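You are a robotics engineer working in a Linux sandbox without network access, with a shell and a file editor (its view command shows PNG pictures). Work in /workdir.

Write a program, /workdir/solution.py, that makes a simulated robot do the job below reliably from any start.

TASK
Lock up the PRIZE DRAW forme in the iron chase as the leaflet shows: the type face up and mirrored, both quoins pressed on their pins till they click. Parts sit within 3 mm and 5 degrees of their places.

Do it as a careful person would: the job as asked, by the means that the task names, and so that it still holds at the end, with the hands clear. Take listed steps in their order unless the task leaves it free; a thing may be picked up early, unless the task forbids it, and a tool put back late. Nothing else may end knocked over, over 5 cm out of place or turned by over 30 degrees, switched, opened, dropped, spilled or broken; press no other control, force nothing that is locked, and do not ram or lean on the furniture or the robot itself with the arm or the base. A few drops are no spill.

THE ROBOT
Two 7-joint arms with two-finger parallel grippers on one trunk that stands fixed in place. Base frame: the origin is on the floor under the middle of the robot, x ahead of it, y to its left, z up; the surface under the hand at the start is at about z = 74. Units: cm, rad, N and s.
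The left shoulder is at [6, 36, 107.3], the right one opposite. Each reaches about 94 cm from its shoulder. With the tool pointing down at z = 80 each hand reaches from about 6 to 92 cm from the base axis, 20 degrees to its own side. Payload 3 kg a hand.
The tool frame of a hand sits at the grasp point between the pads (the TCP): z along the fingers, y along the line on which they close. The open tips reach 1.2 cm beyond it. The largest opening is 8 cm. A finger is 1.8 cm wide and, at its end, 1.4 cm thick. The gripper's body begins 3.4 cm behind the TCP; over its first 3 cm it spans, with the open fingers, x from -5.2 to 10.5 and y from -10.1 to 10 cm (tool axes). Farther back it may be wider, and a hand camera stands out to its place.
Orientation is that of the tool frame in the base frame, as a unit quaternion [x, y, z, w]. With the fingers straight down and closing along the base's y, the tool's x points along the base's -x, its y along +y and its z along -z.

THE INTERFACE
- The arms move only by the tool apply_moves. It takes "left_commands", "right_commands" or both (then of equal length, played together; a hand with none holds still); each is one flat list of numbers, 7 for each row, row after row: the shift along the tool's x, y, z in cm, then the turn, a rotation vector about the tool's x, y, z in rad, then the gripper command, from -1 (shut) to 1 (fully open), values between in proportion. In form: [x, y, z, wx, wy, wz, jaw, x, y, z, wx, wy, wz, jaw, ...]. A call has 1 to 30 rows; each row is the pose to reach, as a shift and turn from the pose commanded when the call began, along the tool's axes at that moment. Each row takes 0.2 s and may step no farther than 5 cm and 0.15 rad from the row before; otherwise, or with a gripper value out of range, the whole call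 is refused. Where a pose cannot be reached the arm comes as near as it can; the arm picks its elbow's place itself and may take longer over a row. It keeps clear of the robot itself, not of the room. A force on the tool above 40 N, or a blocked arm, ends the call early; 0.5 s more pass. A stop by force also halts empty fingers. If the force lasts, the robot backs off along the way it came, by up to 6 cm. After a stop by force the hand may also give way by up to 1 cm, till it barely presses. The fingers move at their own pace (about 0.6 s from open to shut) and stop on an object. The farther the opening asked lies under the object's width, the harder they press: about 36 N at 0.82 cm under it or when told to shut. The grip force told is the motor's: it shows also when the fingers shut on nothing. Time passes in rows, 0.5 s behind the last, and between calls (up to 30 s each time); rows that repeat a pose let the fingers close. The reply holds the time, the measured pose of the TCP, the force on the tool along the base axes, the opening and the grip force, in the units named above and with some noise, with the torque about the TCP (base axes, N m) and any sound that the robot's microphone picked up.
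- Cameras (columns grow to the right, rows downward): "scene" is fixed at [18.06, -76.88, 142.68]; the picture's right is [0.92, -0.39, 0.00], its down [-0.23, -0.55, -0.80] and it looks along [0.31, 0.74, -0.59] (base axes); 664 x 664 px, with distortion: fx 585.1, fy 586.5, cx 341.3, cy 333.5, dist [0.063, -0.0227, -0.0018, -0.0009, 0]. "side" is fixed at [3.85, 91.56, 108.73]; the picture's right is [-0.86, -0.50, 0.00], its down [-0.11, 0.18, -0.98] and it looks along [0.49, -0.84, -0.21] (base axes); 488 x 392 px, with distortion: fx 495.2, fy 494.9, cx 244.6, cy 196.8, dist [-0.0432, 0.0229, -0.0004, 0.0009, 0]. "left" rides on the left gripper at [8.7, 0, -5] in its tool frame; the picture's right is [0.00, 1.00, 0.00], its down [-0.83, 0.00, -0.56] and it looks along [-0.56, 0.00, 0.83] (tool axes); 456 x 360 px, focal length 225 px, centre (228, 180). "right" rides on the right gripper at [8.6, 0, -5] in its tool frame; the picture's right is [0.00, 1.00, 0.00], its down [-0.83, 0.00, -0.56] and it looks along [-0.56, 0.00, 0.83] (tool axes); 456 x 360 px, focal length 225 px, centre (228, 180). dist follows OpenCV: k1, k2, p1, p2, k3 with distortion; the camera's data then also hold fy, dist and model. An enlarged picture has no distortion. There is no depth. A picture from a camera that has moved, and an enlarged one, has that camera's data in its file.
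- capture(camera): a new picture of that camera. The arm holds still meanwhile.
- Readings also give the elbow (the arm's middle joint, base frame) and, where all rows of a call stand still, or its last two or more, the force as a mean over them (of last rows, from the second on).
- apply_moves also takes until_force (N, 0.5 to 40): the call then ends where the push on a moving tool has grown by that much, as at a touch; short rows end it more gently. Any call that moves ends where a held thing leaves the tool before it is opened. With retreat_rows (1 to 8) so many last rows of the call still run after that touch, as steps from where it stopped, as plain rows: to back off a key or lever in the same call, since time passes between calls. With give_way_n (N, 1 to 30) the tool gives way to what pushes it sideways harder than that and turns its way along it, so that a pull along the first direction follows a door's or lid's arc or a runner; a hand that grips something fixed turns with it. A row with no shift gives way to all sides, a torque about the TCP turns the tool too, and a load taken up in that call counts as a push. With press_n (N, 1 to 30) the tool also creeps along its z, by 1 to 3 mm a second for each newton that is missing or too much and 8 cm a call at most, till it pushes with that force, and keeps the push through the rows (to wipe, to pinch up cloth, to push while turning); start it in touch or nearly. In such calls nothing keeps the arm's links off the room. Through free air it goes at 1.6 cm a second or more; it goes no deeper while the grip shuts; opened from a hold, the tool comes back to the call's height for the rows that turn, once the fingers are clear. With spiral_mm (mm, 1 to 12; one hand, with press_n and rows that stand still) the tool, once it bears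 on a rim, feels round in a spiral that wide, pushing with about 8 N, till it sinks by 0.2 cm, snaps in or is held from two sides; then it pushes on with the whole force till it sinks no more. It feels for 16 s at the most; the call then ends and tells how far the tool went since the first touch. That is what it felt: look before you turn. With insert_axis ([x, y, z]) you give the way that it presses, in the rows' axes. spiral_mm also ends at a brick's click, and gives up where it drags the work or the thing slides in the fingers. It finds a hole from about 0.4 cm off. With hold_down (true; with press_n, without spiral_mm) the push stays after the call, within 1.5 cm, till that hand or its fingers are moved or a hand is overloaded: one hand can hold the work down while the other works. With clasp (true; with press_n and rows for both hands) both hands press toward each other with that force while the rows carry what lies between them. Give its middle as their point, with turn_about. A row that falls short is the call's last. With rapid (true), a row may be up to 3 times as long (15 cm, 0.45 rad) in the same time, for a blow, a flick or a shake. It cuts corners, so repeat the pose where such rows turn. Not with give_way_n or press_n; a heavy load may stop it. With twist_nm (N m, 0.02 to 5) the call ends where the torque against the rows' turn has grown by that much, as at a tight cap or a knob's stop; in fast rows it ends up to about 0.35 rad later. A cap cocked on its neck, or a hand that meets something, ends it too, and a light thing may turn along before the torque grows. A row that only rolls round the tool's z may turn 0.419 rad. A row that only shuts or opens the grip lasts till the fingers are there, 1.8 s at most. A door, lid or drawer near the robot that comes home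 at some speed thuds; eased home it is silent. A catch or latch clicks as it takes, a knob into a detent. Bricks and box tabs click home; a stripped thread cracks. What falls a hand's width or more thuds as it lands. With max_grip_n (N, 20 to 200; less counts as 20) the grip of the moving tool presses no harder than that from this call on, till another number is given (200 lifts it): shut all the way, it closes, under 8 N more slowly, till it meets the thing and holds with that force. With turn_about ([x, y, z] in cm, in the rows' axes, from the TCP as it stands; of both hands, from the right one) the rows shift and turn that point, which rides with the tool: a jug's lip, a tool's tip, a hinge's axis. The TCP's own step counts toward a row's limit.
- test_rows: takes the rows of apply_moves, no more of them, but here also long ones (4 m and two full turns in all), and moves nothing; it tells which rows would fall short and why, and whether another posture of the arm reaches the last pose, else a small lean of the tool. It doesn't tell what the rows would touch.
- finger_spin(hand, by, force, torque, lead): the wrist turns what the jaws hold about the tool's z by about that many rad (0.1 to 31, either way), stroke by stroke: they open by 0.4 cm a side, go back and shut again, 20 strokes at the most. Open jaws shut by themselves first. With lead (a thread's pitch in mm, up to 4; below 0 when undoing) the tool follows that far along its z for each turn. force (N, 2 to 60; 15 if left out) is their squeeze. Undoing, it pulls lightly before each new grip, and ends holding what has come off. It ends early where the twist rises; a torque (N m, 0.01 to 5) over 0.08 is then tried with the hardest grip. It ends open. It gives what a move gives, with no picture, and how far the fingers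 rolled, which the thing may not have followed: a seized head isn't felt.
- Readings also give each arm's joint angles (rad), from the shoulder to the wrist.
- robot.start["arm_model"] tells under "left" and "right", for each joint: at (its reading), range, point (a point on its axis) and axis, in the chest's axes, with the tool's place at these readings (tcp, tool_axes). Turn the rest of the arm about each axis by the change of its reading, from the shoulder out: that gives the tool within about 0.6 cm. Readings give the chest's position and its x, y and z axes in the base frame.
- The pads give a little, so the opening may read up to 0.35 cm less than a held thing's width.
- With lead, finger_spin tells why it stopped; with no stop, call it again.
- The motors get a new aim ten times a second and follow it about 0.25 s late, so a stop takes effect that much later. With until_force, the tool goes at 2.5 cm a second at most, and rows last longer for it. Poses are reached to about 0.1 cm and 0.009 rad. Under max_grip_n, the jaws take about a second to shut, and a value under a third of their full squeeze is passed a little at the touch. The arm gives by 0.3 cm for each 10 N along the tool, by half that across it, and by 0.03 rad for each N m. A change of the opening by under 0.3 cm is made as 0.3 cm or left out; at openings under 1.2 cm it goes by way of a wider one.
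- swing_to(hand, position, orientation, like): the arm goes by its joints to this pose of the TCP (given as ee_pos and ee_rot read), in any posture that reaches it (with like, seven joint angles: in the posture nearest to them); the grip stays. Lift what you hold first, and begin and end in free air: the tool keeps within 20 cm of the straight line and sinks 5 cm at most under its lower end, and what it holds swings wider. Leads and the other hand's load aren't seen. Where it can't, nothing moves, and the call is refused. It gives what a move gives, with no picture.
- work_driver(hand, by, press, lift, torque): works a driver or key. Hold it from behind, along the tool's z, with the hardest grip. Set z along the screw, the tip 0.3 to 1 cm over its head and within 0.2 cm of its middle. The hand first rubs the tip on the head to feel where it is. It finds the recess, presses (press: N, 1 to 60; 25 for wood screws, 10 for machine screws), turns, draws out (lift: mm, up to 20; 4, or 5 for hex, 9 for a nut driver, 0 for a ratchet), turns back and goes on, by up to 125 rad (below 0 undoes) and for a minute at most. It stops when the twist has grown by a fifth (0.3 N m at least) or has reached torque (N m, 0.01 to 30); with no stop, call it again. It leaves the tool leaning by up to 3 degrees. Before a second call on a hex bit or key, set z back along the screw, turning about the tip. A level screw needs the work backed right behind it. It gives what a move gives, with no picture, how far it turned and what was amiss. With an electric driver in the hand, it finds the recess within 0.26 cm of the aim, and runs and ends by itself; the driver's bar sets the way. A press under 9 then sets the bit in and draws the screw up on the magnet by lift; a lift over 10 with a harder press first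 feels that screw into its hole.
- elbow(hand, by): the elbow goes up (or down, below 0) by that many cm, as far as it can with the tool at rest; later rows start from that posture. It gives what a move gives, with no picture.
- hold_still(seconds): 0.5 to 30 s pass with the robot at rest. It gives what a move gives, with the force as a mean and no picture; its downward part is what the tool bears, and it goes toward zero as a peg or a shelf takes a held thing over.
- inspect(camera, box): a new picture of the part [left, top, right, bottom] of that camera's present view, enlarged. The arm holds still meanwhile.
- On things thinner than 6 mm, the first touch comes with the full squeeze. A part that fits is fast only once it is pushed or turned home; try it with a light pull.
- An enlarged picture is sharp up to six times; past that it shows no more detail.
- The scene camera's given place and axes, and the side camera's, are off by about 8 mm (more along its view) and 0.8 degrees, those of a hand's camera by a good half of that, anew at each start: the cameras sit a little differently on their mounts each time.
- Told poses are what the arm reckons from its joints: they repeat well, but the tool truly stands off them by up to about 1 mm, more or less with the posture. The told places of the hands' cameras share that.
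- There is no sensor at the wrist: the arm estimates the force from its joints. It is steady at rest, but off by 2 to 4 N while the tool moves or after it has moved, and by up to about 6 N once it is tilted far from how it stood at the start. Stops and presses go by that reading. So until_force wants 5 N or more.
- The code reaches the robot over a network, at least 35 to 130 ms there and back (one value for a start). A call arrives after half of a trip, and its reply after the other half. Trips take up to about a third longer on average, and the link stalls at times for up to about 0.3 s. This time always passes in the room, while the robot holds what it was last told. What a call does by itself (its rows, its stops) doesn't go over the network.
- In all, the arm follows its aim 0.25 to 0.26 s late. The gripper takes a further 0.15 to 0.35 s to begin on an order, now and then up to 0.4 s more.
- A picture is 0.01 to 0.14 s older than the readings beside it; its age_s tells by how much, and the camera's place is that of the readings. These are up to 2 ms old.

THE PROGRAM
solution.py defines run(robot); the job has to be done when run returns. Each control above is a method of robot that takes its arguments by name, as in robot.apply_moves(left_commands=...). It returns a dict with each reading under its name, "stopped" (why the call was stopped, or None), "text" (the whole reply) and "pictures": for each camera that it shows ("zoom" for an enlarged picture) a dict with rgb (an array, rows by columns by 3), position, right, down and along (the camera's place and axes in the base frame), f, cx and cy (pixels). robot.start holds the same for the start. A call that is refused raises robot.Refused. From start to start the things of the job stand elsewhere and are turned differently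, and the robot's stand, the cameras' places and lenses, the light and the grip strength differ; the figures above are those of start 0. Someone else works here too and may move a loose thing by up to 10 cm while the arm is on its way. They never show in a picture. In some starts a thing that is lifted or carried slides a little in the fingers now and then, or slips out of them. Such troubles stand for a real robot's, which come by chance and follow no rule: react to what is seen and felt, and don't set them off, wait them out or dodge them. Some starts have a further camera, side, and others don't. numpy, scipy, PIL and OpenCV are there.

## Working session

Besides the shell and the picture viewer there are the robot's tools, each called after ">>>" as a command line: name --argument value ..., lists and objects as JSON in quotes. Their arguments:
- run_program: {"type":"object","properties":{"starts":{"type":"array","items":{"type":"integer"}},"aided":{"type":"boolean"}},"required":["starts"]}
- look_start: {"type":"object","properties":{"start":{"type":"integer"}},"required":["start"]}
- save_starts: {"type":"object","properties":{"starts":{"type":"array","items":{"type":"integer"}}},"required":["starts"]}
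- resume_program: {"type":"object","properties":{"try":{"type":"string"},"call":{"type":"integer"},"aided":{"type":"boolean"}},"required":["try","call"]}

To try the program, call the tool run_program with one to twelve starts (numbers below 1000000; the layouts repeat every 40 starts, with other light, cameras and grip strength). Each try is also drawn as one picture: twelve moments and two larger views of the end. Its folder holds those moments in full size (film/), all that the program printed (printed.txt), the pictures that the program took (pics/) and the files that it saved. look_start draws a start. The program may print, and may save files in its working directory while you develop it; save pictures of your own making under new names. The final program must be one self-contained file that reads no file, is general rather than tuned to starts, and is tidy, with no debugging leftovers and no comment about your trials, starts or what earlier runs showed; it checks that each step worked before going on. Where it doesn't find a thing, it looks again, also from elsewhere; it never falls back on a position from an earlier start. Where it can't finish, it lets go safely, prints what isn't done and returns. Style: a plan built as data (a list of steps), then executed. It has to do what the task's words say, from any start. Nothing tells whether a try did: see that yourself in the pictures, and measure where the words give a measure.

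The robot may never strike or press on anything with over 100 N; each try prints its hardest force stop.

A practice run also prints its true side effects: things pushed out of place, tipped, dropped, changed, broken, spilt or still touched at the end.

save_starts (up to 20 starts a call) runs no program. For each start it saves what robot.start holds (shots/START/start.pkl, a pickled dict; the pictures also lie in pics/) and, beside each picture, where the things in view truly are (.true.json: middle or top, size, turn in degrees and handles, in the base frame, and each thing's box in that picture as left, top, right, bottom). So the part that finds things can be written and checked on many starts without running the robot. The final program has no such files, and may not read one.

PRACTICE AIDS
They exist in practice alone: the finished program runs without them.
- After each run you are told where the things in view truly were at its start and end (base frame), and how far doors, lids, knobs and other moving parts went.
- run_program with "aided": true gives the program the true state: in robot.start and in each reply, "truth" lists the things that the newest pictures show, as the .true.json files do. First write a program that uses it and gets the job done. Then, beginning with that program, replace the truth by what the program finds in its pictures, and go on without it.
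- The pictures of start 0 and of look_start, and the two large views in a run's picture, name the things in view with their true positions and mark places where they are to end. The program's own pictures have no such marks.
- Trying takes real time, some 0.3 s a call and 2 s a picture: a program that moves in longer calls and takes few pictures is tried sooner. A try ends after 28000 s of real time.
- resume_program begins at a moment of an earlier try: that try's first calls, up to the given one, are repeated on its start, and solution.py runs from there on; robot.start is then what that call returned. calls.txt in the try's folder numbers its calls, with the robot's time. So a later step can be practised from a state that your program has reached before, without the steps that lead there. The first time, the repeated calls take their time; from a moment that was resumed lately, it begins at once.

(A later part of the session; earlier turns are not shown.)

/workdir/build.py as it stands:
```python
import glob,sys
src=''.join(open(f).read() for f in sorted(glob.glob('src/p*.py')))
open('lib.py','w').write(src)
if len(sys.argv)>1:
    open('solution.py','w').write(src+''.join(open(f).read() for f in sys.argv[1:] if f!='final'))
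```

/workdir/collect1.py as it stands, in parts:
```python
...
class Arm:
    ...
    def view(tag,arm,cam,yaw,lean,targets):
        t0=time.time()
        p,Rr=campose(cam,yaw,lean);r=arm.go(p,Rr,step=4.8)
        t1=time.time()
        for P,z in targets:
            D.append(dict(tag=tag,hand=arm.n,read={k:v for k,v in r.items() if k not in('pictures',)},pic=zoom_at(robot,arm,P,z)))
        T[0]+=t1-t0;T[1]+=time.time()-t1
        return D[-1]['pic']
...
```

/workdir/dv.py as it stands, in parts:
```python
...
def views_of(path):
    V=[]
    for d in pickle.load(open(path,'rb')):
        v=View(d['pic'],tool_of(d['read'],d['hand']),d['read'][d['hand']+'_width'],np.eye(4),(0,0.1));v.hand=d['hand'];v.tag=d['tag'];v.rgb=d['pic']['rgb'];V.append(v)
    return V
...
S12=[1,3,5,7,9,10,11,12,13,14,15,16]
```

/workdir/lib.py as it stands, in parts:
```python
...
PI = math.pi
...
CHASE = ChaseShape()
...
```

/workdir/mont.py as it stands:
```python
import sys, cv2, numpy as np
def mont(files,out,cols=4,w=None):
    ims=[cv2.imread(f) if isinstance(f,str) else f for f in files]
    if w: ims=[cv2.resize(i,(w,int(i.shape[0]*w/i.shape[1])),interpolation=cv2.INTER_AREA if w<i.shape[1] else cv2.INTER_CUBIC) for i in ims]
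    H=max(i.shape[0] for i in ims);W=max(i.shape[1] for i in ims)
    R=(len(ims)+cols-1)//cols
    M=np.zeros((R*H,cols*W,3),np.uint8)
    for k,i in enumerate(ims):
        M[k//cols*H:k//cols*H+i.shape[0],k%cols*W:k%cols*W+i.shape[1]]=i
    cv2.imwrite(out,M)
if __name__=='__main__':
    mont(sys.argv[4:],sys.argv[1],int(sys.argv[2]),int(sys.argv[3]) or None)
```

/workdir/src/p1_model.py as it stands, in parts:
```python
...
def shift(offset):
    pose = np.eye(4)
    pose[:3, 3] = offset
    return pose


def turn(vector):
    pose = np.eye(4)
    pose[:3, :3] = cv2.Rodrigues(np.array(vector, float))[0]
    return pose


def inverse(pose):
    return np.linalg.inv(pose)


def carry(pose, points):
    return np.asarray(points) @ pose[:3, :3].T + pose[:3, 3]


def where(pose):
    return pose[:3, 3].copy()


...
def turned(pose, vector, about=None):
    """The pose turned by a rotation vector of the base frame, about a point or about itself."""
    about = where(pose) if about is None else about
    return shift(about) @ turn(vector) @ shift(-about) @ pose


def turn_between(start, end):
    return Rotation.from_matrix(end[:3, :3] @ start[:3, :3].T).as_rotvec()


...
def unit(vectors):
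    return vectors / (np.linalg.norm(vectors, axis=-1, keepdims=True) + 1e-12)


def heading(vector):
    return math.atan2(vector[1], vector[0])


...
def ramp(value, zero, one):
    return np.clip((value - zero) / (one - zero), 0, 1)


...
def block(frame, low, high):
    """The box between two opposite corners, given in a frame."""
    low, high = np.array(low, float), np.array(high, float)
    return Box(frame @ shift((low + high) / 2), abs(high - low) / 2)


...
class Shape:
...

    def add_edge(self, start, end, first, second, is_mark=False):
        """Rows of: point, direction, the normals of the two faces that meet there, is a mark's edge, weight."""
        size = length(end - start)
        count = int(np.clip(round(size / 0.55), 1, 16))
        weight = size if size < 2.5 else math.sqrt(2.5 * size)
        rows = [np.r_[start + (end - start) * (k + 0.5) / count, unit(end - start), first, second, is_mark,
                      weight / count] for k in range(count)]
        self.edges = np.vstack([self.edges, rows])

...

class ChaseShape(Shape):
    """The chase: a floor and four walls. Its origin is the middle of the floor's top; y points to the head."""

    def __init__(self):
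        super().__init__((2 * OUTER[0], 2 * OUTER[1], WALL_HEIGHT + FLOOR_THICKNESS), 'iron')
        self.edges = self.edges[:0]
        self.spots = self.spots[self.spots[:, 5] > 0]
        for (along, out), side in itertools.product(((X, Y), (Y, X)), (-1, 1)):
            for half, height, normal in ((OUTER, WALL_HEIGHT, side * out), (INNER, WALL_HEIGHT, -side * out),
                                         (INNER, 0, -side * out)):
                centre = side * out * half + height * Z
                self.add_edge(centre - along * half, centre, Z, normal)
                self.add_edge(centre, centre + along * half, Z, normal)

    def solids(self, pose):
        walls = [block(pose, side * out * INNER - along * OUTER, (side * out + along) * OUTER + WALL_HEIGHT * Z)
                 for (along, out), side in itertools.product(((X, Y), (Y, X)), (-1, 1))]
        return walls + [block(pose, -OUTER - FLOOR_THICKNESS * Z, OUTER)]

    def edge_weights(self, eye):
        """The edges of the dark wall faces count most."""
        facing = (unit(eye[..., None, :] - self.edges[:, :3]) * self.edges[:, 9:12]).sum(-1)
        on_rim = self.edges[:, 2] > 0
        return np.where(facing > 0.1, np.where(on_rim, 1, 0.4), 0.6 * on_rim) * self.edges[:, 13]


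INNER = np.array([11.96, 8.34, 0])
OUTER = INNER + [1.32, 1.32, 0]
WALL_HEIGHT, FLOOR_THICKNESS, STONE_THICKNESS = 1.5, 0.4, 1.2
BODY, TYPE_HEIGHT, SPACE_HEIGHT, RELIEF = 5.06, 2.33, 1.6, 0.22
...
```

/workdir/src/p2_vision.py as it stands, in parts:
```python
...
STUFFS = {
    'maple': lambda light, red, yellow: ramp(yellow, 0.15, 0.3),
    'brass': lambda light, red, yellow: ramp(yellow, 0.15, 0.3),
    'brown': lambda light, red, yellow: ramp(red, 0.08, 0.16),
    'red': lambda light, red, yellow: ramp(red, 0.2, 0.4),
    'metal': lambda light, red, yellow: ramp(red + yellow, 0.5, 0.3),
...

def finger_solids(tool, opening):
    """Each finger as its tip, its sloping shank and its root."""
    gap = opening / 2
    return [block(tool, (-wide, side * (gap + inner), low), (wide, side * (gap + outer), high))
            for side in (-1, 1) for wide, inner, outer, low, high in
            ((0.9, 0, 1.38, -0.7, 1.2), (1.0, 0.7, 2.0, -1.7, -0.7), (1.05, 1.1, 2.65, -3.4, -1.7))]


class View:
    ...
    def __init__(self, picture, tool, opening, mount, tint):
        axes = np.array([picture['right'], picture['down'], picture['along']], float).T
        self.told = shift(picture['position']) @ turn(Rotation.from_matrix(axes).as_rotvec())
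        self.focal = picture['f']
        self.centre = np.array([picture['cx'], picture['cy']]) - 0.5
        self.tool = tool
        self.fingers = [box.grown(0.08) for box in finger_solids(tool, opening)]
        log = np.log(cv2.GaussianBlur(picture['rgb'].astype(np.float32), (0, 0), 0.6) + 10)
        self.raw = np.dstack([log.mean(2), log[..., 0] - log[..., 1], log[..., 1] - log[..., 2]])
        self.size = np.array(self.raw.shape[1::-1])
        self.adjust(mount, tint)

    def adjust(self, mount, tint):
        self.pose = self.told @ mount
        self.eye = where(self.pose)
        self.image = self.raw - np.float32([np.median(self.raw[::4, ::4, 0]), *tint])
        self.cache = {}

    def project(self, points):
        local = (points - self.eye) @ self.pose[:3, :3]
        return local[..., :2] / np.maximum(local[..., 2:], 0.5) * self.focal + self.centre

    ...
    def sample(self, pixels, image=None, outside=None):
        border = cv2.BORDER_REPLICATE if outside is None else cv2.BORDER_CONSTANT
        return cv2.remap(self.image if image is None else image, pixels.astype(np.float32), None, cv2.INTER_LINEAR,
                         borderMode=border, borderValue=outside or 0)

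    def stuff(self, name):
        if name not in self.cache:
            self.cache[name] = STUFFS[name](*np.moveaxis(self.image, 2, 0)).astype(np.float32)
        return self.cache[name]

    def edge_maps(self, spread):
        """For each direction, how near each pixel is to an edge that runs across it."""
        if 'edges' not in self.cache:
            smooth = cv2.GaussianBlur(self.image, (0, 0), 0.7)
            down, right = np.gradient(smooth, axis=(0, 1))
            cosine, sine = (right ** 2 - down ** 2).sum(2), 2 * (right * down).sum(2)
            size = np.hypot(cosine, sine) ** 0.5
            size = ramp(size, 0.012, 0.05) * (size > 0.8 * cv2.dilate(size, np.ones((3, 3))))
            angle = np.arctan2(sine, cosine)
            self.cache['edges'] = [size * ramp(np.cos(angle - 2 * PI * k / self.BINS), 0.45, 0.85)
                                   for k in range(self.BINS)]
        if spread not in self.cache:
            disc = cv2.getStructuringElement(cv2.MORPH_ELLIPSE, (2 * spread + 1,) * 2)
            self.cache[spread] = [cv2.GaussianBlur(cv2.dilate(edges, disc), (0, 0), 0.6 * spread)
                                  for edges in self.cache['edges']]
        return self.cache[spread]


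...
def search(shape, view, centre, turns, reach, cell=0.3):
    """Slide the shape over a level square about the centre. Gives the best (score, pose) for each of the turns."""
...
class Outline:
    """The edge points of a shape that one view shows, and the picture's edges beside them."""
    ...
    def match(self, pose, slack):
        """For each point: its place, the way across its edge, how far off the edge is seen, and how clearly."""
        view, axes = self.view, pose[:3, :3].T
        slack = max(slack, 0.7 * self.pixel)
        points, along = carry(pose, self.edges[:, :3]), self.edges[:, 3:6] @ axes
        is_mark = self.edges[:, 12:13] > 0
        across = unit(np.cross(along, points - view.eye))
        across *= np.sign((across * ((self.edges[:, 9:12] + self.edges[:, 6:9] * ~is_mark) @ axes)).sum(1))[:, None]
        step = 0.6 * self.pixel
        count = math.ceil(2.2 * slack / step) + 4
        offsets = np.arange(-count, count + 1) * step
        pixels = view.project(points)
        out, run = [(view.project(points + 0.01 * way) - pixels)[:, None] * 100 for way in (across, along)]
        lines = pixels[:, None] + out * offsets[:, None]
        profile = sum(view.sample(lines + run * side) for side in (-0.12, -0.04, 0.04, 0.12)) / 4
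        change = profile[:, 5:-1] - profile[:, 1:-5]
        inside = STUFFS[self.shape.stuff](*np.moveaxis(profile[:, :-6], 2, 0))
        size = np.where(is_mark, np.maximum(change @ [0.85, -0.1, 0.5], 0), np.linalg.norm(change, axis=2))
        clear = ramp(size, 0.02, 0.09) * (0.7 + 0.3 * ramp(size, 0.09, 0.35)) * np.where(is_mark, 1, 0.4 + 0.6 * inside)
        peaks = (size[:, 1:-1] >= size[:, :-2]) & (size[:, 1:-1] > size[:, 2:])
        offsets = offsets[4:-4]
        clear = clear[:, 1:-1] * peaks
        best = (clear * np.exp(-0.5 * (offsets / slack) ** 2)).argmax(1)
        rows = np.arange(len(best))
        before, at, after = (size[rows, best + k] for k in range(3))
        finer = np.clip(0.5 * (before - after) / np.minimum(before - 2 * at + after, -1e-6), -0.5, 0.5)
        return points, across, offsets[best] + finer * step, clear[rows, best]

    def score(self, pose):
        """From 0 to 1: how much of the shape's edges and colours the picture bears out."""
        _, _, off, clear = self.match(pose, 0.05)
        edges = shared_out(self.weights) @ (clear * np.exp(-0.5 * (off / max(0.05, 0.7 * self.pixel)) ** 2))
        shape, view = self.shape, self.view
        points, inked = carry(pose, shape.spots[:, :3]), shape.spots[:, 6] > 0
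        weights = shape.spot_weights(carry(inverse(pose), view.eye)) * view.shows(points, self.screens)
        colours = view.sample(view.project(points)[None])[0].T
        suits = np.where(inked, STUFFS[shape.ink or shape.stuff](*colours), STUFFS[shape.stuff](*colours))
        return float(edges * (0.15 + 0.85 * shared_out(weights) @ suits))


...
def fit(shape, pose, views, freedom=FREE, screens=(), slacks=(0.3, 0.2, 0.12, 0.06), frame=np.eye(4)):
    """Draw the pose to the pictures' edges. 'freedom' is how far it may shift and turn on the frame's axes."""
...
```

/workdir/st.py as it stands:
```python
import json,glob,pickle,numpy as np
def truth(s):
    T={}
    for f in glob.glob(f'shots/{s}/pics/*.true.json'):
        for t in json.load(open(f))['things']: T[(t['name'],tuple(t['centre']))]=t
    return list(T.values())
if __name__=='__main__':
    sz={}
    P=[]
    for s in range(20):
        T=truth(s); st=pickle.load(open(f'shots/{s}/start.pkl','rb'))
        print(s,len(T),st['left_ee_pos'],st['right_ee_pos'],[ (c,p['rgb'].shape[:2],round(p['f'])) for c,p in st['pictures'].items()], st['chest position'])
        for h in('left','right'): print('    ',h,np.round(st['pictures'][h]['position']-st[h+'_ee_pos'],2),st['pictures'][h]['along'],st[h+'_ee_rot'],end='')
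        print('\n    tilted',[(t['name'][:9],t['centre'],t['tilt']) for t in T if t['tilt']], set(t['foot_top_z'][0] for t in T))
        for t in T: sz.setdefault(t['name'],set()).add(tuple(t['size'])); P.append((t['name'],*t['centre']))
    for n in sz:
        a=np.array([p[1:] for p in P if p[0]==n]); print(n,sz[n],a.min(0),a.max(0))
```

View /workdir/v/a.png

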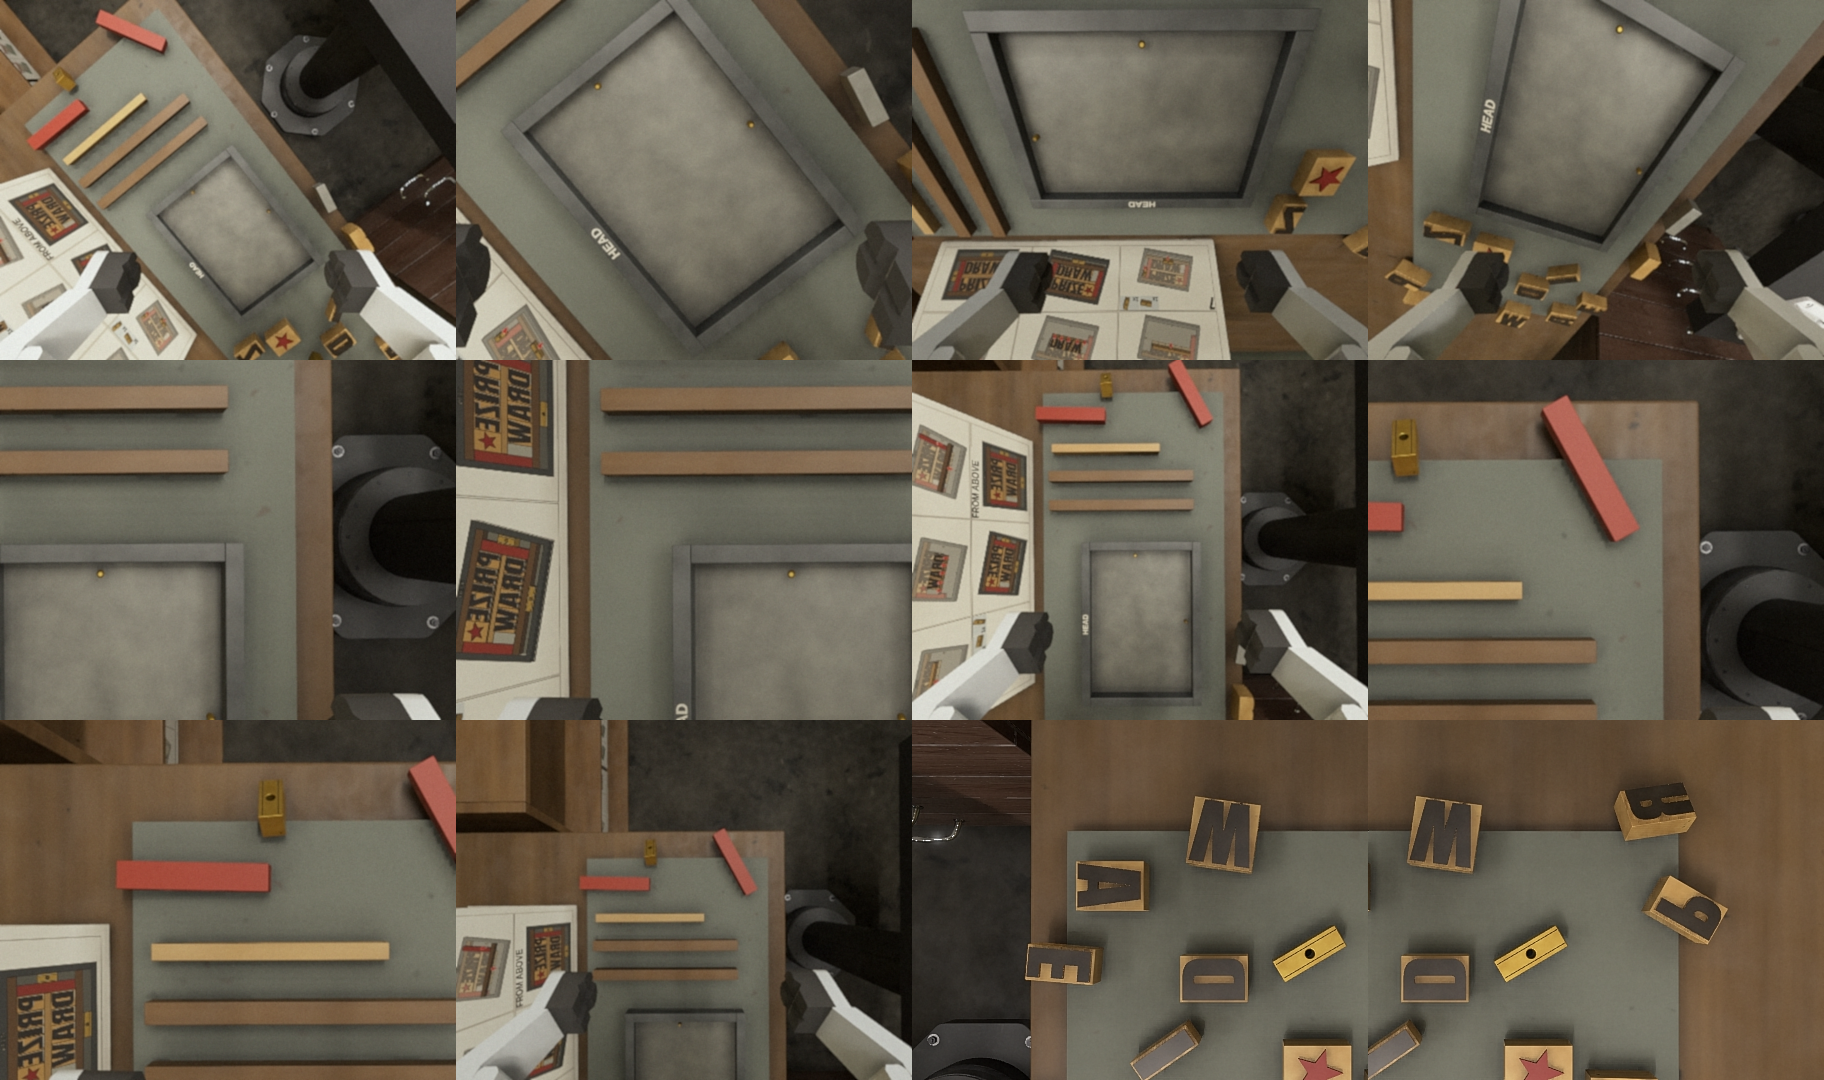

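```bash
cd /workdir && cat >> dv.py <<'E'
CH={0:(50,4),1:(50,4),7:(50,4),11:(50,4),3:(55,14),5:(55,4),9:(60,4),16:(60,4),10:(60,14),14:(60,14),12:(65,4),13:(65,4),15:(70,9)}
def true_chase(s): return shift([*CH[s],75.6])@turn(-Z*PI/2)
E
cat > t1.py <<'E'
from dv import *
ims=[]
for s in S12:
    V=views_of(f'runs/009_start{s}/D.pkl')
    for k in (3,17): ims.append(V[k].rgb[:270,:,::-1])
mont(ims,'v/a.png',6,330)
E
python3 t1.py
```

```text
(no output)
```

View /workdir/v/a.png

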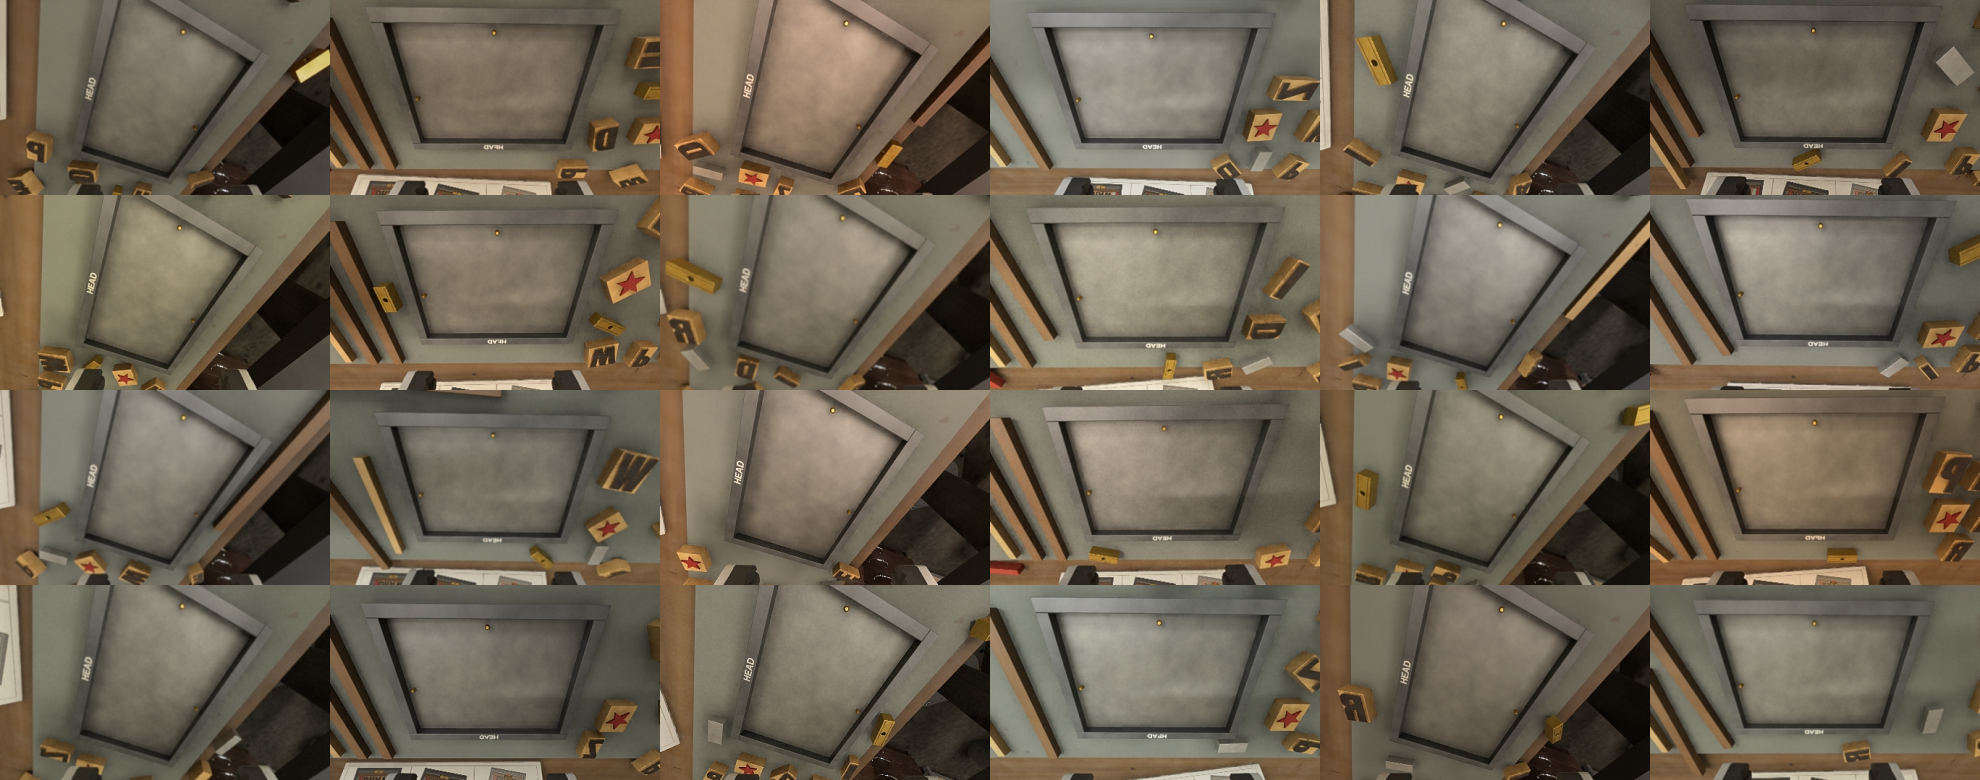

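```bash
cd /workdir && python3 - <<'E'
import re
s=open('src/p1_model.py').read()
s=s.replace('''    def add_edge(self, start, end, first, second, is_mark=False):
        """Rows of: point, direction, the normals of the two faces that meet there, is a mark's edge, weight."""''','''    def add_edge(self, start, end, first, second, lighter=0):
        """Rows of: point, direction, the normals of the two faces that meet there, 'lighter', weight.

        'lighter' is 1 or -1 where the picture gets lighter or darker along the second normal, else 0.
        """''')
s=s.replace("first, second, is_mark,\n","first, second, lighter,\n")
a=s.index("class ChaseShape");b=s.index("INNER = np.array")
s=s[:a]+'''class ChaseShape(Shape):
    """The chase: a floor and four walls. Its origin is the middle of the floor's top; y points to the head."""

    def __init__(self):
        super().__init__(2 * OUTER + WALL_HEIGHT * Z, 'iron', ink='dark')
        self.edges, self.spots = self.edges[:0], self.spots[:0]
        for (along, out), side in itertools.product(((X, Y), (Y, X)), (-1, 1)):
            out = side * out
            for half, height, normal, lighter in ((OUTER, WALL_HEIGHT, out, 0), (INNER, WALL_HEIGHT, -out, -1),
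                                                  (INNER, 0, -out, 1)):
                centre = out * half + height * Z
                self.add_edge(centre - along * half, centre, Z, normal, lighter)
                self.add_edge(centre, centre + along * half, Z, normal, lighter)
            wall = [np.r_[(out + k * along) * INNER + WALL_HEIGHT / 2 * Z, -out, 1, 1] for k in np.arange(-0.9, 1, 0.2)]
            self.spots = np.vstack([self.spots, wall])

    def solids(self, pose):
        walls = [block(pose, side * out * INNER - along * OUTER, (side * out + along) * OUTER + WALL_HEIGHT * Z)
                 for (along, out), side in itertools.product(((X, Y), (Y, X)), (-1, 1))]
        return walls + [block(pose, -OUTER - FLOOR_THICKNESS * Z, OUTER)]

    def edge_weights(self, eye):
        """The upper edges of the dark inner faces count most."""
        facing = (unit(eye[..., None, :] - self.edges[:, :3]) * self.edges[:, 9:12]).sum(-1)
        lighter = self.edges[:, 12]
        return np.where(lighter == 0, 0.15, (facing > 0.1) * np.where(lighter < 0, 1, 0.4)) * self.edges[:, 13]


'''+s[b:]
open('src/p1_model.py','w').write(s)
s=open('src/p2_vision.py').read()
s=s.replace("        is_mark = self.edges[:, 12:13] > 0\n","        lighter = self.edges[:, 12:13]\n        is_mark = lighter != 0\n")
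s=s.replace("np.maximum(change @ [0.85, -0.1, 0.5], 0)","np.maximum(lighter * (change @ [0.85, -0.1, 0.5]), 0)")
open('src/p2_vision.py','w').write(s)
E
python3 build.py && python3 t_cal.py
```

```text
0 0.77 [0.91, 0.9, 0.83, 0.91, 0.82, 0.89, 0.83, 0.87] [49.946  4.061 75.568] 0.0029 [-0.236  0.239  0.206] [-1.665 -3.403 -3.971] [0. 0. 0.] 0.016 0.5
1 0.77 [0.74, 0.88, 0.85, 0.8, 0.73, 0.77, 0.82, 0.86] [49.975  3.982 75.659] -0.0008 [ 0.145 -0.107 -0.321] [ 2.014 -0.936 -8.978] [0.31  0.243 0.026] 0.023 0.4
3 0.65 [0.76, 0.89, 0.92, 0.86, 0.82, 0.73, 0.41, 0.49] [55.041 14.013 75.519] 0.0014 [-0.32  -0.45   0.739] [-2.637  3.569  0.956] [-1.391 -0.646  0.769] 0.023 0.5
5 0.71 [0.83, 0.93, 0.89, 0.86, 0.84, 0.85, 0.88, 0.5] [54.967  4.065 75.683] 0.003 [-0.071  0.337  0.561] [11.041 -1.324  4.13 ] [0.095 0.481 0.402] 0.021 0.7
7 0.52 [0.79, 0.9, 0.94, 0.85, 0.83, 0.73, 0.85, 0.88] [49.931  3.959 75.664] 0.0016 [ 0.281  0.369 -1.45 ] [-1.793 -3.603 -2.207] [-0.101  0.241 -0.866] 0.017 0.7
9 0.65 [0.72, 0.81, 0.8, 0.74, 0.67, 0.66, 0.81, 0.87] [59.985  4.016 75.671] -0.0004 [-0.343  0.086  0.915] [-3.231  9.067 -1.989] [ 0.181 -0.19   0.425] 0.019 0.6
10 0.6 [0.2, 0.28, 0.18] [31.268 24.55  76.236] -0.0042 [ 0.765 -0.006 -0.285] [-7.351 -1.268 -1.105] [-2.207  2.295 -0.121] 0.01 0.3
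11 0.65 [0.64, 0.86, 0.78, 0.77, 0.64, 0.57, 0.78, 0.81] [50.01   3.939 75.73 ] 0.0003 [-0.094 -0.173 -0.852] [ -5.086 -11.569  -7.008] [-0.168  0.018 -1.095] 0.024 0.6
12 0.72 [0.9, 0.89, 0.92, 0.89, 0.85, 0.64, 0.42, 0.55] [65.038  4.076 75.477] -0.0023 [0.031 0.386 0.74 ] [-17.58    0.954  -1.718] [-1.483 -0.317  1.13 ] 0.028 0.5
13 0.75 [0.8, 0.89, 0.84, 0.81, 0.74, 0.68, 0.82, 0.87] [64.984  4.013 75.808] 0.0033 [-0.068  0.414 -0.057] [ 7.415 -0.284 -5.288] [-0.178  0.406  0.404] 0.026 0.4
14 0.65 [0.78, 0.8, 0.79, 0.78, 0.69, 0.81, 0.86, 0.88] [60.021 14.03  75.798] -0.0029 [-0.244  0.537  0.368] [6.033 2.424 8.152] [ 0.564 -0.155 -0.231] 0.019 0.4
15 0.6 [0.84, 0.9, 0.91, 0.91, 0.87, 0.78, 0.87, 0.89] [69.992  8.881 75.799] 0.0008 [-0.519  0.19   0.695] [  0.144   3.7   -10.705] [-0.674 -0.062  0.23 ] 0.02 0.4
16 0.67 [0.91, 0.92, 0.88, 0.88, 0.83, 0.6, 0.39, 0.46] [60.048  4.037 75.639] -0.001 [0.016 0.056 0.955] [-2.769  5.447  4.367] [-1.05  -0.488  0.488] 0.023 0.5
```

```bash
cd /workdir && cat > t1.py <<'E'
from dv import *
for s in (1,7,14):
    D=pickle.load(open(f'runs/009_start{s}/D.pkl','rb'))
    print({k:v for k,v in D[4]['pic'].items() if k!='rgb'})
    V=views_of(f'runs/009_start{s}/D.pkl')
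    for v,d in list(zip(V,D))[:13]:
        r=inverse(v.tool)@v.told
        print(v.tag,where(v.told),where(r),turn_between(inverse(V[5].tool)@V[5].told,r)*1e3,d['pic'].get('age_s'),v.focal,v.centre)
E
python3 t1.py
```

```text
{'position': array([ 50.14, -10.16, 114.16]), 'right': array([-1.   , -0.001, -0.003]), 'down': array([-0.001,  1.   ,  0.   ]), 'along': array([ 0.003,  0.   , -1.   ]), 'f': 493.5, 'cx': 110.6, 'cy': 180.0, 'age_s': 0.124}
first [ 52.08   1.94 115.96] [ 8.689  0.015 -4.939] [ 0.856 -2.638  0.813] 0.1 224.8 [227.5 179.5]
cal [ 50.22  -2.15 114.07] [ 8.717 -0.031 -4.977] [-0.111 -2.303  1.567] 0.107 449.6 [183.5 167.5]
cal [41.12  3.85 98.16] [ 8.71  -0.035 -4.968] [ 0.192 -2.773 -1.329] 0.104 224.8 [227.5 179.5]
cal [53.19 -7.04 98.09] [ 8.715 -0.023 -4.955] [-1.884 -1.219  1.256] 0.107 224.8 [227.5 179.5]
sur [ 50.14 -10.16 114.16] [ 8.751 -0.021 -4.984] [-0.083 -0.2   -0.056] 0.124 493.5 [110.1 179.5]
sur [ 50.14 -10.15 114.18] [ 8.754 -0.021 -5.007] [0. 0. 0.] 0.107 493.5 [344.9 179.5]
sur [ 50.14 -10.14 114.18] [ 8.746 -0.021 -5.012] [-0.027  0.3   -0.139] 0.101 224.8 [227.5 179.5]
sur [ 50.18 -28.02 114.13] [ 8.745 -0.051 -4.95 ] [-0.52  -2.105 -0.833] 0.1 493.5 [110.1 192.7]
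sur [ 50.18 -28.02 114.13] [ 8.745 -0.051 -4.95 ] [-0.52  -2.105 -0.833] 0.117 493.5 [344.9 192.7]
sur [ 50.19 -28.01 114.12] [ 8.731 -0.061 -4.947] [-0.603 -2.105 -0.889] 0.11 224.8 [227.5 179.5]
sur [ 50.31  35.9  114.1 ] [ 8.779  0.17  -5.   ] [-0.182 -3.103  0.691] 0.112 493.5 [344.9 192.7]
sur [ 50.32  35.9  114.11] [ 8.784  0.18  -5.008] [ 0.448 -2.802  1.722] 0.106 493.5 [110.1 192.7]
sur [ 50.29  35.88 114.11] [ 8.768  0.15  -5.019] [ 0.992 -2.801  3.058] 0.099 224.8 [227.5 179.5]
{'position': array([ 49.97, -10.48, 113.79]), 'right': array([-1.   ,  0.   , -0.002]), 'down': array([0.   , 1.   , 0.005]), 'along': array([ 0.002,  0.005, -1.   ]), 'f': 493.5, 'cx': 110.6, 'cy': 180.0, 'age_s': 0.024}
first [ 52.04   1.97 115.67] [ 8.577 -0.066 -4.722] [-3.39  -0.158 -0.535] 0.023 224.8 [227.5 179.5]
cal [ 50.04  -2.45 113.8 ] [ 8.589 -0.067 -4.709] [-1.064 -1.119 -0.842] 0.041 449.6 [183.5 167.5]
cal [41.18  3.55 97.89] [ 8.58  -0.018 -4.69 ] [-1.378 -0.6   -2.142] 0.041 224.8 [227.5 179.5]
cal [53.01 -7.19 97.77] [ 8.559 -0.059 -4.657] [-0.986 -1.506 -4.149] 0.035 224.8 [227.5 179.5]
sur [ 49.97 -10.48 113.79] [ 8.555 -0.02  -4.76 ] [-0.098 -0.3    0.055] 0.024 493.5 [110.1 179.5]
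sur [ 50.   -10.46 113.81] [ 8.549 -0.05  -4.788] [0. 0. 0.] 0.027 493.5 [344.9 179.5]
sur [ 50.02 -10.45 113.78] [ 8.524 -0.07  -4.768] [-0.607  0.701 -0.53 ] 0.018 224.8 [227.5 179.5]
sur [ 50.   -28.57 113.67] [ 8.596 -0.05  -4.66 ] [-4.632 -0.899  0.656] 0.038 493.5 [110.1 192.7]
sur [ 49.99 -28.58 113.67] [ 8.604 -0.04  -4.654] [-4.802 -0.498  1.265] 0.019 493.5 [344.9 192.7]
sur [ 49.99 -28.52 113.69] [ 8.566 -0.04  -4.704] [-4.58   0.002  1.293] 0.032 224.8 [227.5 179.5]
sur [ 50.1   35.49 114.18] [ 8.71   0.13  -5.033] [-1.352 -1.41   0.338] 0.022 493.5 [344.9 192.7]
sur [ 50.08  35.51 114.17] [ 8.721  0.11  -5.013] [-1.374 -1.709 -0.162] 0.046 493.5 [110.1 192.7]
sur [ 50.06  35.57 114.16] [ 8.765  0.09  -4.971] [-1.512 -2.107 -1.467] 0.049 224.8 [227.5 179.5]
{'position': array([ 59.77,   0.06, 114.12]), 'right': array([-1.   ,  0.001, -0.005]), 'down': array([0.001, 1.   , 0.002]), 'along': array([ 0.005,  0.002, -1.   ]), 'f': 493.5, 'cx': 110.6, 'cy': 180.0, 'age_s': 0.046}
first [ 51.97   1.93 116.  ] [ 8.778 -0.016 -4.97 ] [ 0.177 -4.072  1.881] 0.044 224.8 [227.5 179.5]
cal [ 53.3    3.   115.57] [ 8.74  -0.034 -4.923] [-0.008 -3.099  0.15 ] 0.042 449.6 [207.5  79.5]
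cal [50.72 13.99 98.14] [ 8.741 -0.052 -4.963] [ 0.761 -2.942  0.468] 0.014 224.8 [227.5 179.5]
cal [62.85  3.12 98.1 ] [ 8.725 -0.019 -4.959] [ 0.74  -0.396  1.802] 0.019 224.8 [227.5 179.5]
sur [ 59.77   0.06 114.12] [ 8.709 -0.051 -4.986] [-0.251 -0.399  0.193] 0.046 493.5 [110.1 179.5]
sur [ 59.77   0.07 114.15] [ 8.718 -0.051 -5.017] [0. 0. 0.] 0.029 493.5 [344.9 179.5]
sur [ 59.75   0.07 114.16] [ 8.723 -0.031 -5.025] [ 0.029  0.3   -0.222] 0.046 224.8 [227.5 179.5]
sur [ 59.7  -17.99 114.12] [ 8.746 -0.012 -4.94 ] [-2.338 -1.459  2.372] 0.02 493.5 [110.1 192.7]
sur [ 59.71 -18.03 114.11] [ 8.773 -0.021 -4.909] [-2.73  -1.258  2.952] 0.047 493.5 [344.9 192.7]
sur [ 59.74 -18.03 114.1 ] [ 8.768 -0.051 -4.901] [-3.008 -1.058  3.005] 0.03 224.8 [227.5 179.5]
sur [ 60.    46.05 114.2 ] [ 8.725  0.16  -5.015] [-0.906 -3.739  0.443] 0.027 493.5 [344.9 192.7]
sur [ 59.98  46.06 114.18] [ 8.722  0.14  -4.993] [-0.817 -3.939 -0.221] 0.02 493.5 [110.1 192.7]
sur [ 59.96  46.08 114.19] [ 8.744  0.12  -4.99 ] [-0.893 -4.039 -0.999] 0.013 224.8 [227.5 179.5]
```

```bash
cd /workdir && python3 - <<'E'
s=open('src/p2_vision.py').read()
s=s.replace('''def finger_solids''','''def tones(rgb):
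    """Log brightness and the log ratios red / green and green / blue."""
    return np.log(rgb + 10) @ np.float32([[1 / 3, 1, 0], [1 / 3, -1, 1], [1 / 3, 0, -1]])


def finger_solids''')
s=s.replace('''        log = np.log(cv2.GaussianBlur(picture['rgb'].astype(np.float32), (0, 0), 0.6) + 10)
        self.raw = np.dstack([log.mean(2), log[..., 0] - log[..., 1], log[..., 1] - log[..., 2]])
        self.size = np.array(self.raw.shape[1::-1])
''','''        self.image = cv2.GaussianBlur(picture['rgb'].astype(np.float32), (0, 0), 0.6)
        self.size = np.array(self.image.shape[1::-1])
''')
s=s.replace('''        self.image = self.raw - np.float32([np.median(self.raw[::4, ::4, 0]), *tint])
''','''        self.grey = np.float32([np.median(tones(self.image[::6, ::6])[..., 0]), *tint])
''')
s=s.replace('''    def stuff(self, name):
        if name not in self.cache:
            self.cache[name] = STUFFS[name](*np.moveaxis(self.image, 2, 0)).astype(np.float32)
''','''    def suits(self, name, rgb):
        return STUFFS[name](*np.moveaxis(tones(rgb) - self.grey, -1, 0)).astype(np.float32)

    def stuff(self, name):
        if name not in self.cache:
            self.cache[name] = self.suits(name, self.image)
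''')
s=s.replace("cv2.GaussianBlur(self.image, (0, 0), 0.7)","cv2.GaussianBlur(tones(self.image), (0, 0), 0.7)")
a=s.index("        change = profile[:, 5:-1]");b=s.index("        peaks = ")
s=s[:a]+'''        change = profile[:, 5:-1] - profile[:, 1:-5]
        size = np.where(is_mark, np.maximum(lighter * (change @ [0.8, 0.6, -0.4]), 0),
                        np.sqrt(change.mean(2) ** 2 + 4 * change.var(2)))
        contrast = size / (profile[:, 3:-3].mean(2) + 10)
        clear = ramp(contrast, 0.02, 0.09) * (0.7 + 0.3 * ramp(contrast, 0.09, 0.35))
        clear *= np.where(is_mark, 1, 0.4 + 0.6 * view.suits(self.shape.stuff, profile[:, :-6]))
'''+s[b:]
s=s.replace('''        colours = view.sample(view.project(points)[None])[0].T
        suits = np.where(inked, STUFFS[shape.ink or shape.stuff](*colours), STUFFS[shape.stuff](*colours))
''','''        colours = view.sample(view.project(points)[None])[0]
        suits = np.where(inked, view.suits(shape.ink or shape.stuff, colours), view.suits(shape.stuff, colours))
''')
open('src/p2_vision.py','w').write(s)
E
cat > t_cal.py <<'E'
from dv import *
def first(V):
    sc,T=search(CHASE,V[0],np.array([58,6,75.6]),[turn(Z*(a-PI/2)) for a in np.radians(np.arange(-20,21,2))],18,.4)[0]
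    return fit(CHASE,T,V[:1],(1,1,1,1e-4,1e-4,.3),slacks=(.4,.3,.15,.08))[1]
def sights(V,T):
    M=[];S=[]
    for v in V:
        if Outline(CHASE,T,v,()).share<.5: continue
        _,Tv=search(CHASE,v,where(T),[T],2,.2)[0]
        sc,Tv=max((fit(CHASE,t,[v],(1,1,1,.02,.02,.02),slacks=(.6,.4,.3,.2,.12,.06)) for t in (T,Tv)),key=lambda x:x[0]);S.append(round(sc,2))
        o=Outline(CHASE,Tv,v,());P,A,off,cl=o.match(Tv,.05)
        n=unit(np.cross(o.edges[:,3:6]@Tv[:3,:3].T,P+A*off[:,None]-v.eye))@v.pose[:3,:3]
        M.append((v,o.edges[:,:3],n,np.sqrt(cl*o.weights/o.weights.max())*.1/o.pixel))
    return M,S
def calib(V,verbose=True):
    t=time.time()
    T=first(V)
    M,S=sights(V,T)
    def un(x): return shift(x[:3])@turned(T,Z*x[3]),{h:shift(x[k:k+3])@turn(x[k+3:k+6]) for h,k in(('right',4),('left',10))}
    def mod(P,x):
        if len(x)==16: return P
        Q=P.copy()
        for k in(0,1):
            i=abs(abs(P[:,k])-INNER[k])<1e-6;Q[i,k]+=np.sign(P[i,k])*x[16+k]
            i=abs(abs(P[:,k])-OUTER[k])<1e-6;Q[i,k]+=np.sign(P[i,k])*(x[16+k]+x[18])
        Q[P[:,2]==0,2]+=x[19]
        return Q
    def res(x):
        C,m=un(x)
        return np.concatenate([(carry(inverse(v.told@m[v.hand])@C,mod(P,x))*n).sum(1)*w/.03 for v,P,n,w in M]+[x[4:16]/np.tile([.35,.35,.7]+[.008]*3,2)])
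    r2=least_squares(res,np.zeros(20),loss='soft_l1',x_scale='jac')
    r=least_squares(res,np.zeros(16),loss='soft_l1',x_scale='jac')
    C,m=un(r.x)
    if verbose: print(min(S),where(C),round(heading(C[:3,1]),4),r.x[4:7],r.x[10:13],round(np.median(abs(r.fun))*.03,3),'|',where(un(r2.x)[0])[2].round(2),r2.x[16:],round(np.median(abs(r2.fun))*.03,3))
    return C,m
if __name__=='__main__':
    out={}
    for s in [0]+S12:
        V=views_of(f'runs/009_start{s}/D.pkl') if s else [v for v in views_of('runs/005_start0/D.pkl') if v.tag=='chase']
        print(s,end=' ');out[s]=calib(V)
    pickle.dump(out,open('cal.pkl','wb'))
E
python3 build.py && python3 t_cal.py
```

```text
0 0.82 [49.947  4.057 75.567] 0.0028 [-0.248  0.238  0.222] [0. 0. 0.] 0.011 | 75.56 [-0.019 -0.005  0.006  0.024] 0.011
1 0.71 [49.974  3.971 75.601] 0.0002 [ 0.122 -0.134 -0.243] [0.301 0.176 0.076] 0.016 | 75.41 [0.106 0.083 0.011 0.003] 0.016
3 0.51 [55.063 13.983 75.752] 0.0019 [-0.348 -0.227  0.553] [-0.068  0.208 -0.497] 0.011 | 75.61 [ 0.06   0.045  0.011 -0.002] 0.012
5 0.82 [55.015  4.009 75.754] 0.0022 [-0.153  0.449  0.532] [0.163 0.671 0.239] 0.016 | 75.79 [-0.009 -0.01  -0.02  -0.021] 0.016
7 0.35 [50.047  2.79  70.782] 0.0076 [ 2.925 -3.09   6.105] [ 0.456 -1.653  6.   ] 0.05 | 72.36 [-0.795 -0.477 -0.145  0.241] 0.049
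9 0.68 [59.98   4.007 75.643] -0.0 [-0.342  0.045  0.967] [ 0.163 -0.238  0.454] 0.013 | 75.5 [0.066 0.054 0.019 0.031] 0.011
10 0.67 [60.015 13.927 75.784] 0.0024 [ 0.021 -0.041 -0.342] [-0.202  0.052  0.725] 0.015 | 75.85 [-0.083 -0.02   0.01   0.044] 0.014
11 0.59 [50.003  3.935 75.7  ] 0.0003 [-0.124 -0.219 -0.802] [-0.147 -0.034 -1.057] 0.014 | 75.61 [0.027 0.031 0.015 0.05 ] 0.012
12 0.46 [65.022  4.115 75.602] -0.0015 [0.091 0.411 0.618] [-1.388 -0.191  1.19 ] 0.023 | 75.58 [-0.015  0.027 -0.002  0.007] 0.025
13 0.7 [64.981  4.006 75.856] 0.0039 [-0.106  0.417 -0.097] [-0.144  0.457  0.381] 0.019 | 76.04 [-0.105 -0.061 -0.013  0.043] 0.016
14 0.7 [60.016 14.024 75.775] -0.0028 [-0.235  0.494  0.406] [ 0.567 -0.201 -0.208] 0.013 | 75.62 [0.049 0.045 0.009 0.034] 0.013
15 0.79 [69.993  8.873 75.761] 0.0016 [-0.517  0.16   0.73 ] [-0.647 -0.123  0.26 ] 0.016 | 75.49 [ 0.072  0.079  0.007 -0.022] 0.016
16 0.43 [60.051  4.048 75.719] -0.0006 [0.038 0.087 0.886] [-1.273 -0.385  0.611] 0.02 | 75.64 [ 0.024  0.04  -0.009  0.021] 0.021
```

```bash
cd /workdir && cat > t1.py <<'E'
from dv import *
V=views_of('runs/005_start0/D.pkl')
print([(v.tag,round(v.focal)) for v in V])
W=views_of('runs/008_start0/D.pkl')
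print([(v.tag,round(v.focal)) for v in W])
mont([v.rgb[...,::-1] for v in V if v.tag.startswith('hand')][:6]+[v.rgb[...,::-1] for v in W[:2]],'v/a.png',4,456)
E
python3 t1.py
```

```text
[('hand', 560), ('hand', 1349), ('hand', 562), ('hand', 1349), ('hand', 1349), ('chase', 225), ('corner', 1114), ('corner', 1114), ('corner', 1114), ('corner', 1114), ('corner', 1114), ('corner', 1124), ('chase', 225), ('corner', 1124), ('corner', 1124), ('corner', 1124), ('corner', 1124), ('corner', 1114), ('corner', 1114), ('chase', 225), ('chase', 225), ('corner', 1124), ('corner', 1124), ('corner', 1124), ('corner', 1124), ('corner', 1124), ('corner', 1124), ('chase', 225), ('chase', 225), ('chase', 225), ('chase', 225), ('letter p block', 1005), ('letter r block', 1005), ('letter i block', 1005), ('letter z block', 1005), ('letter e block', 1005), ('star ornament', 1005), ('letter d block', 1005), ('letter r block', 1005), ('letter a block', 1005), ('letter w block', 1005)]
[('held', 225), ('held', 225), ('held', 225), ('end', 1124), ('end', 1114), ('end', 1124), ('end', 1114), ('end', 1114), ('end', 1114), ('end', 1124), ('end', 1124), ('end', 1114)]
```

View /workdir/v/a.png

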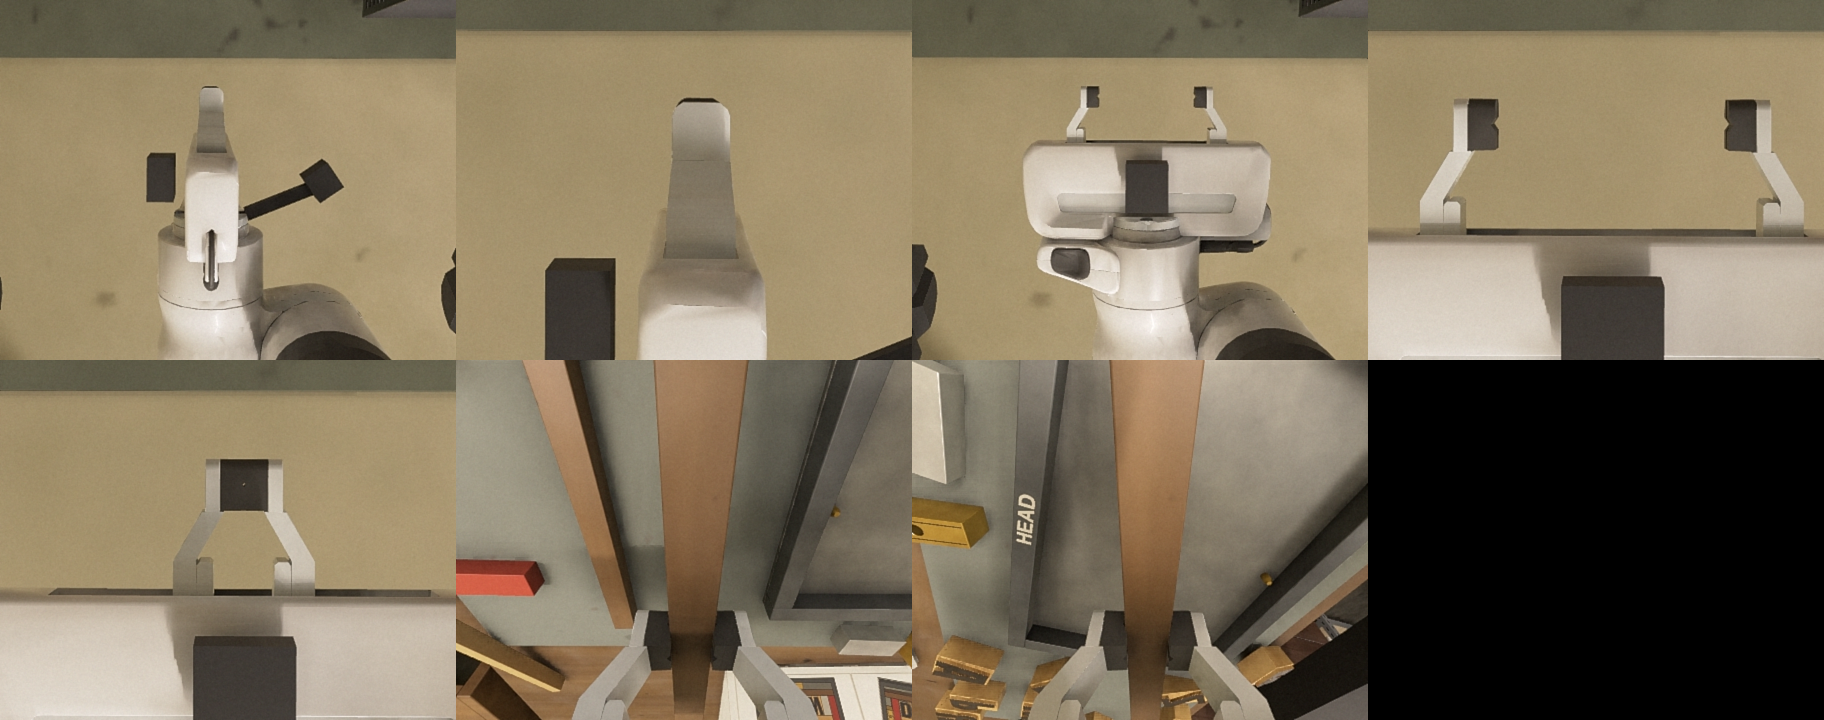

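```bash
cd /workdir && cat > t1.py <<'E'
from dv import *
cal=pickle.load(open('cal.pkl','rb'))
ims=[]
for s,k in((14,17),(9,3),(11,16)):
    v=views_of(f'runs/009_start{s}/D.pkl')[k];v.adjust(cal[s][1][v.hand],(0,0))
    K=6
    im=cv2.resize((255*(v.rgb[...,::-1]/255.)**.7).astype(np.uint8),None,fx=K,fy=K,interpolation=cv2.INTER_CUBIC)
    for sg in(-1,1):
        for p in [(.87,4.87,-.58),(.87,4.87,.85),(.78,4,1.12),(.78,4.87,1.12),(.78,5.38,1.12),(.87,4,-.58),(-.87,4,-.58),(-.87,4,.9),(.87,5.38,-.58),(1.05,6.62,-2.5),(.87,4.6,-.58)]:
            u=(v.project(carry(v.tool,np.array(p)*[1,sg,1]))+.5)*K-.5
            cv2.circle(im,tuple(np.rint(u).astype(int)),2,(0,255,0),-1)
    ims.append(im[235*K:340*K,60*K:400*K])
mont(ims,'v/a.png',1,1500)
E
python3 t1.py
```

```text
(no output)
```

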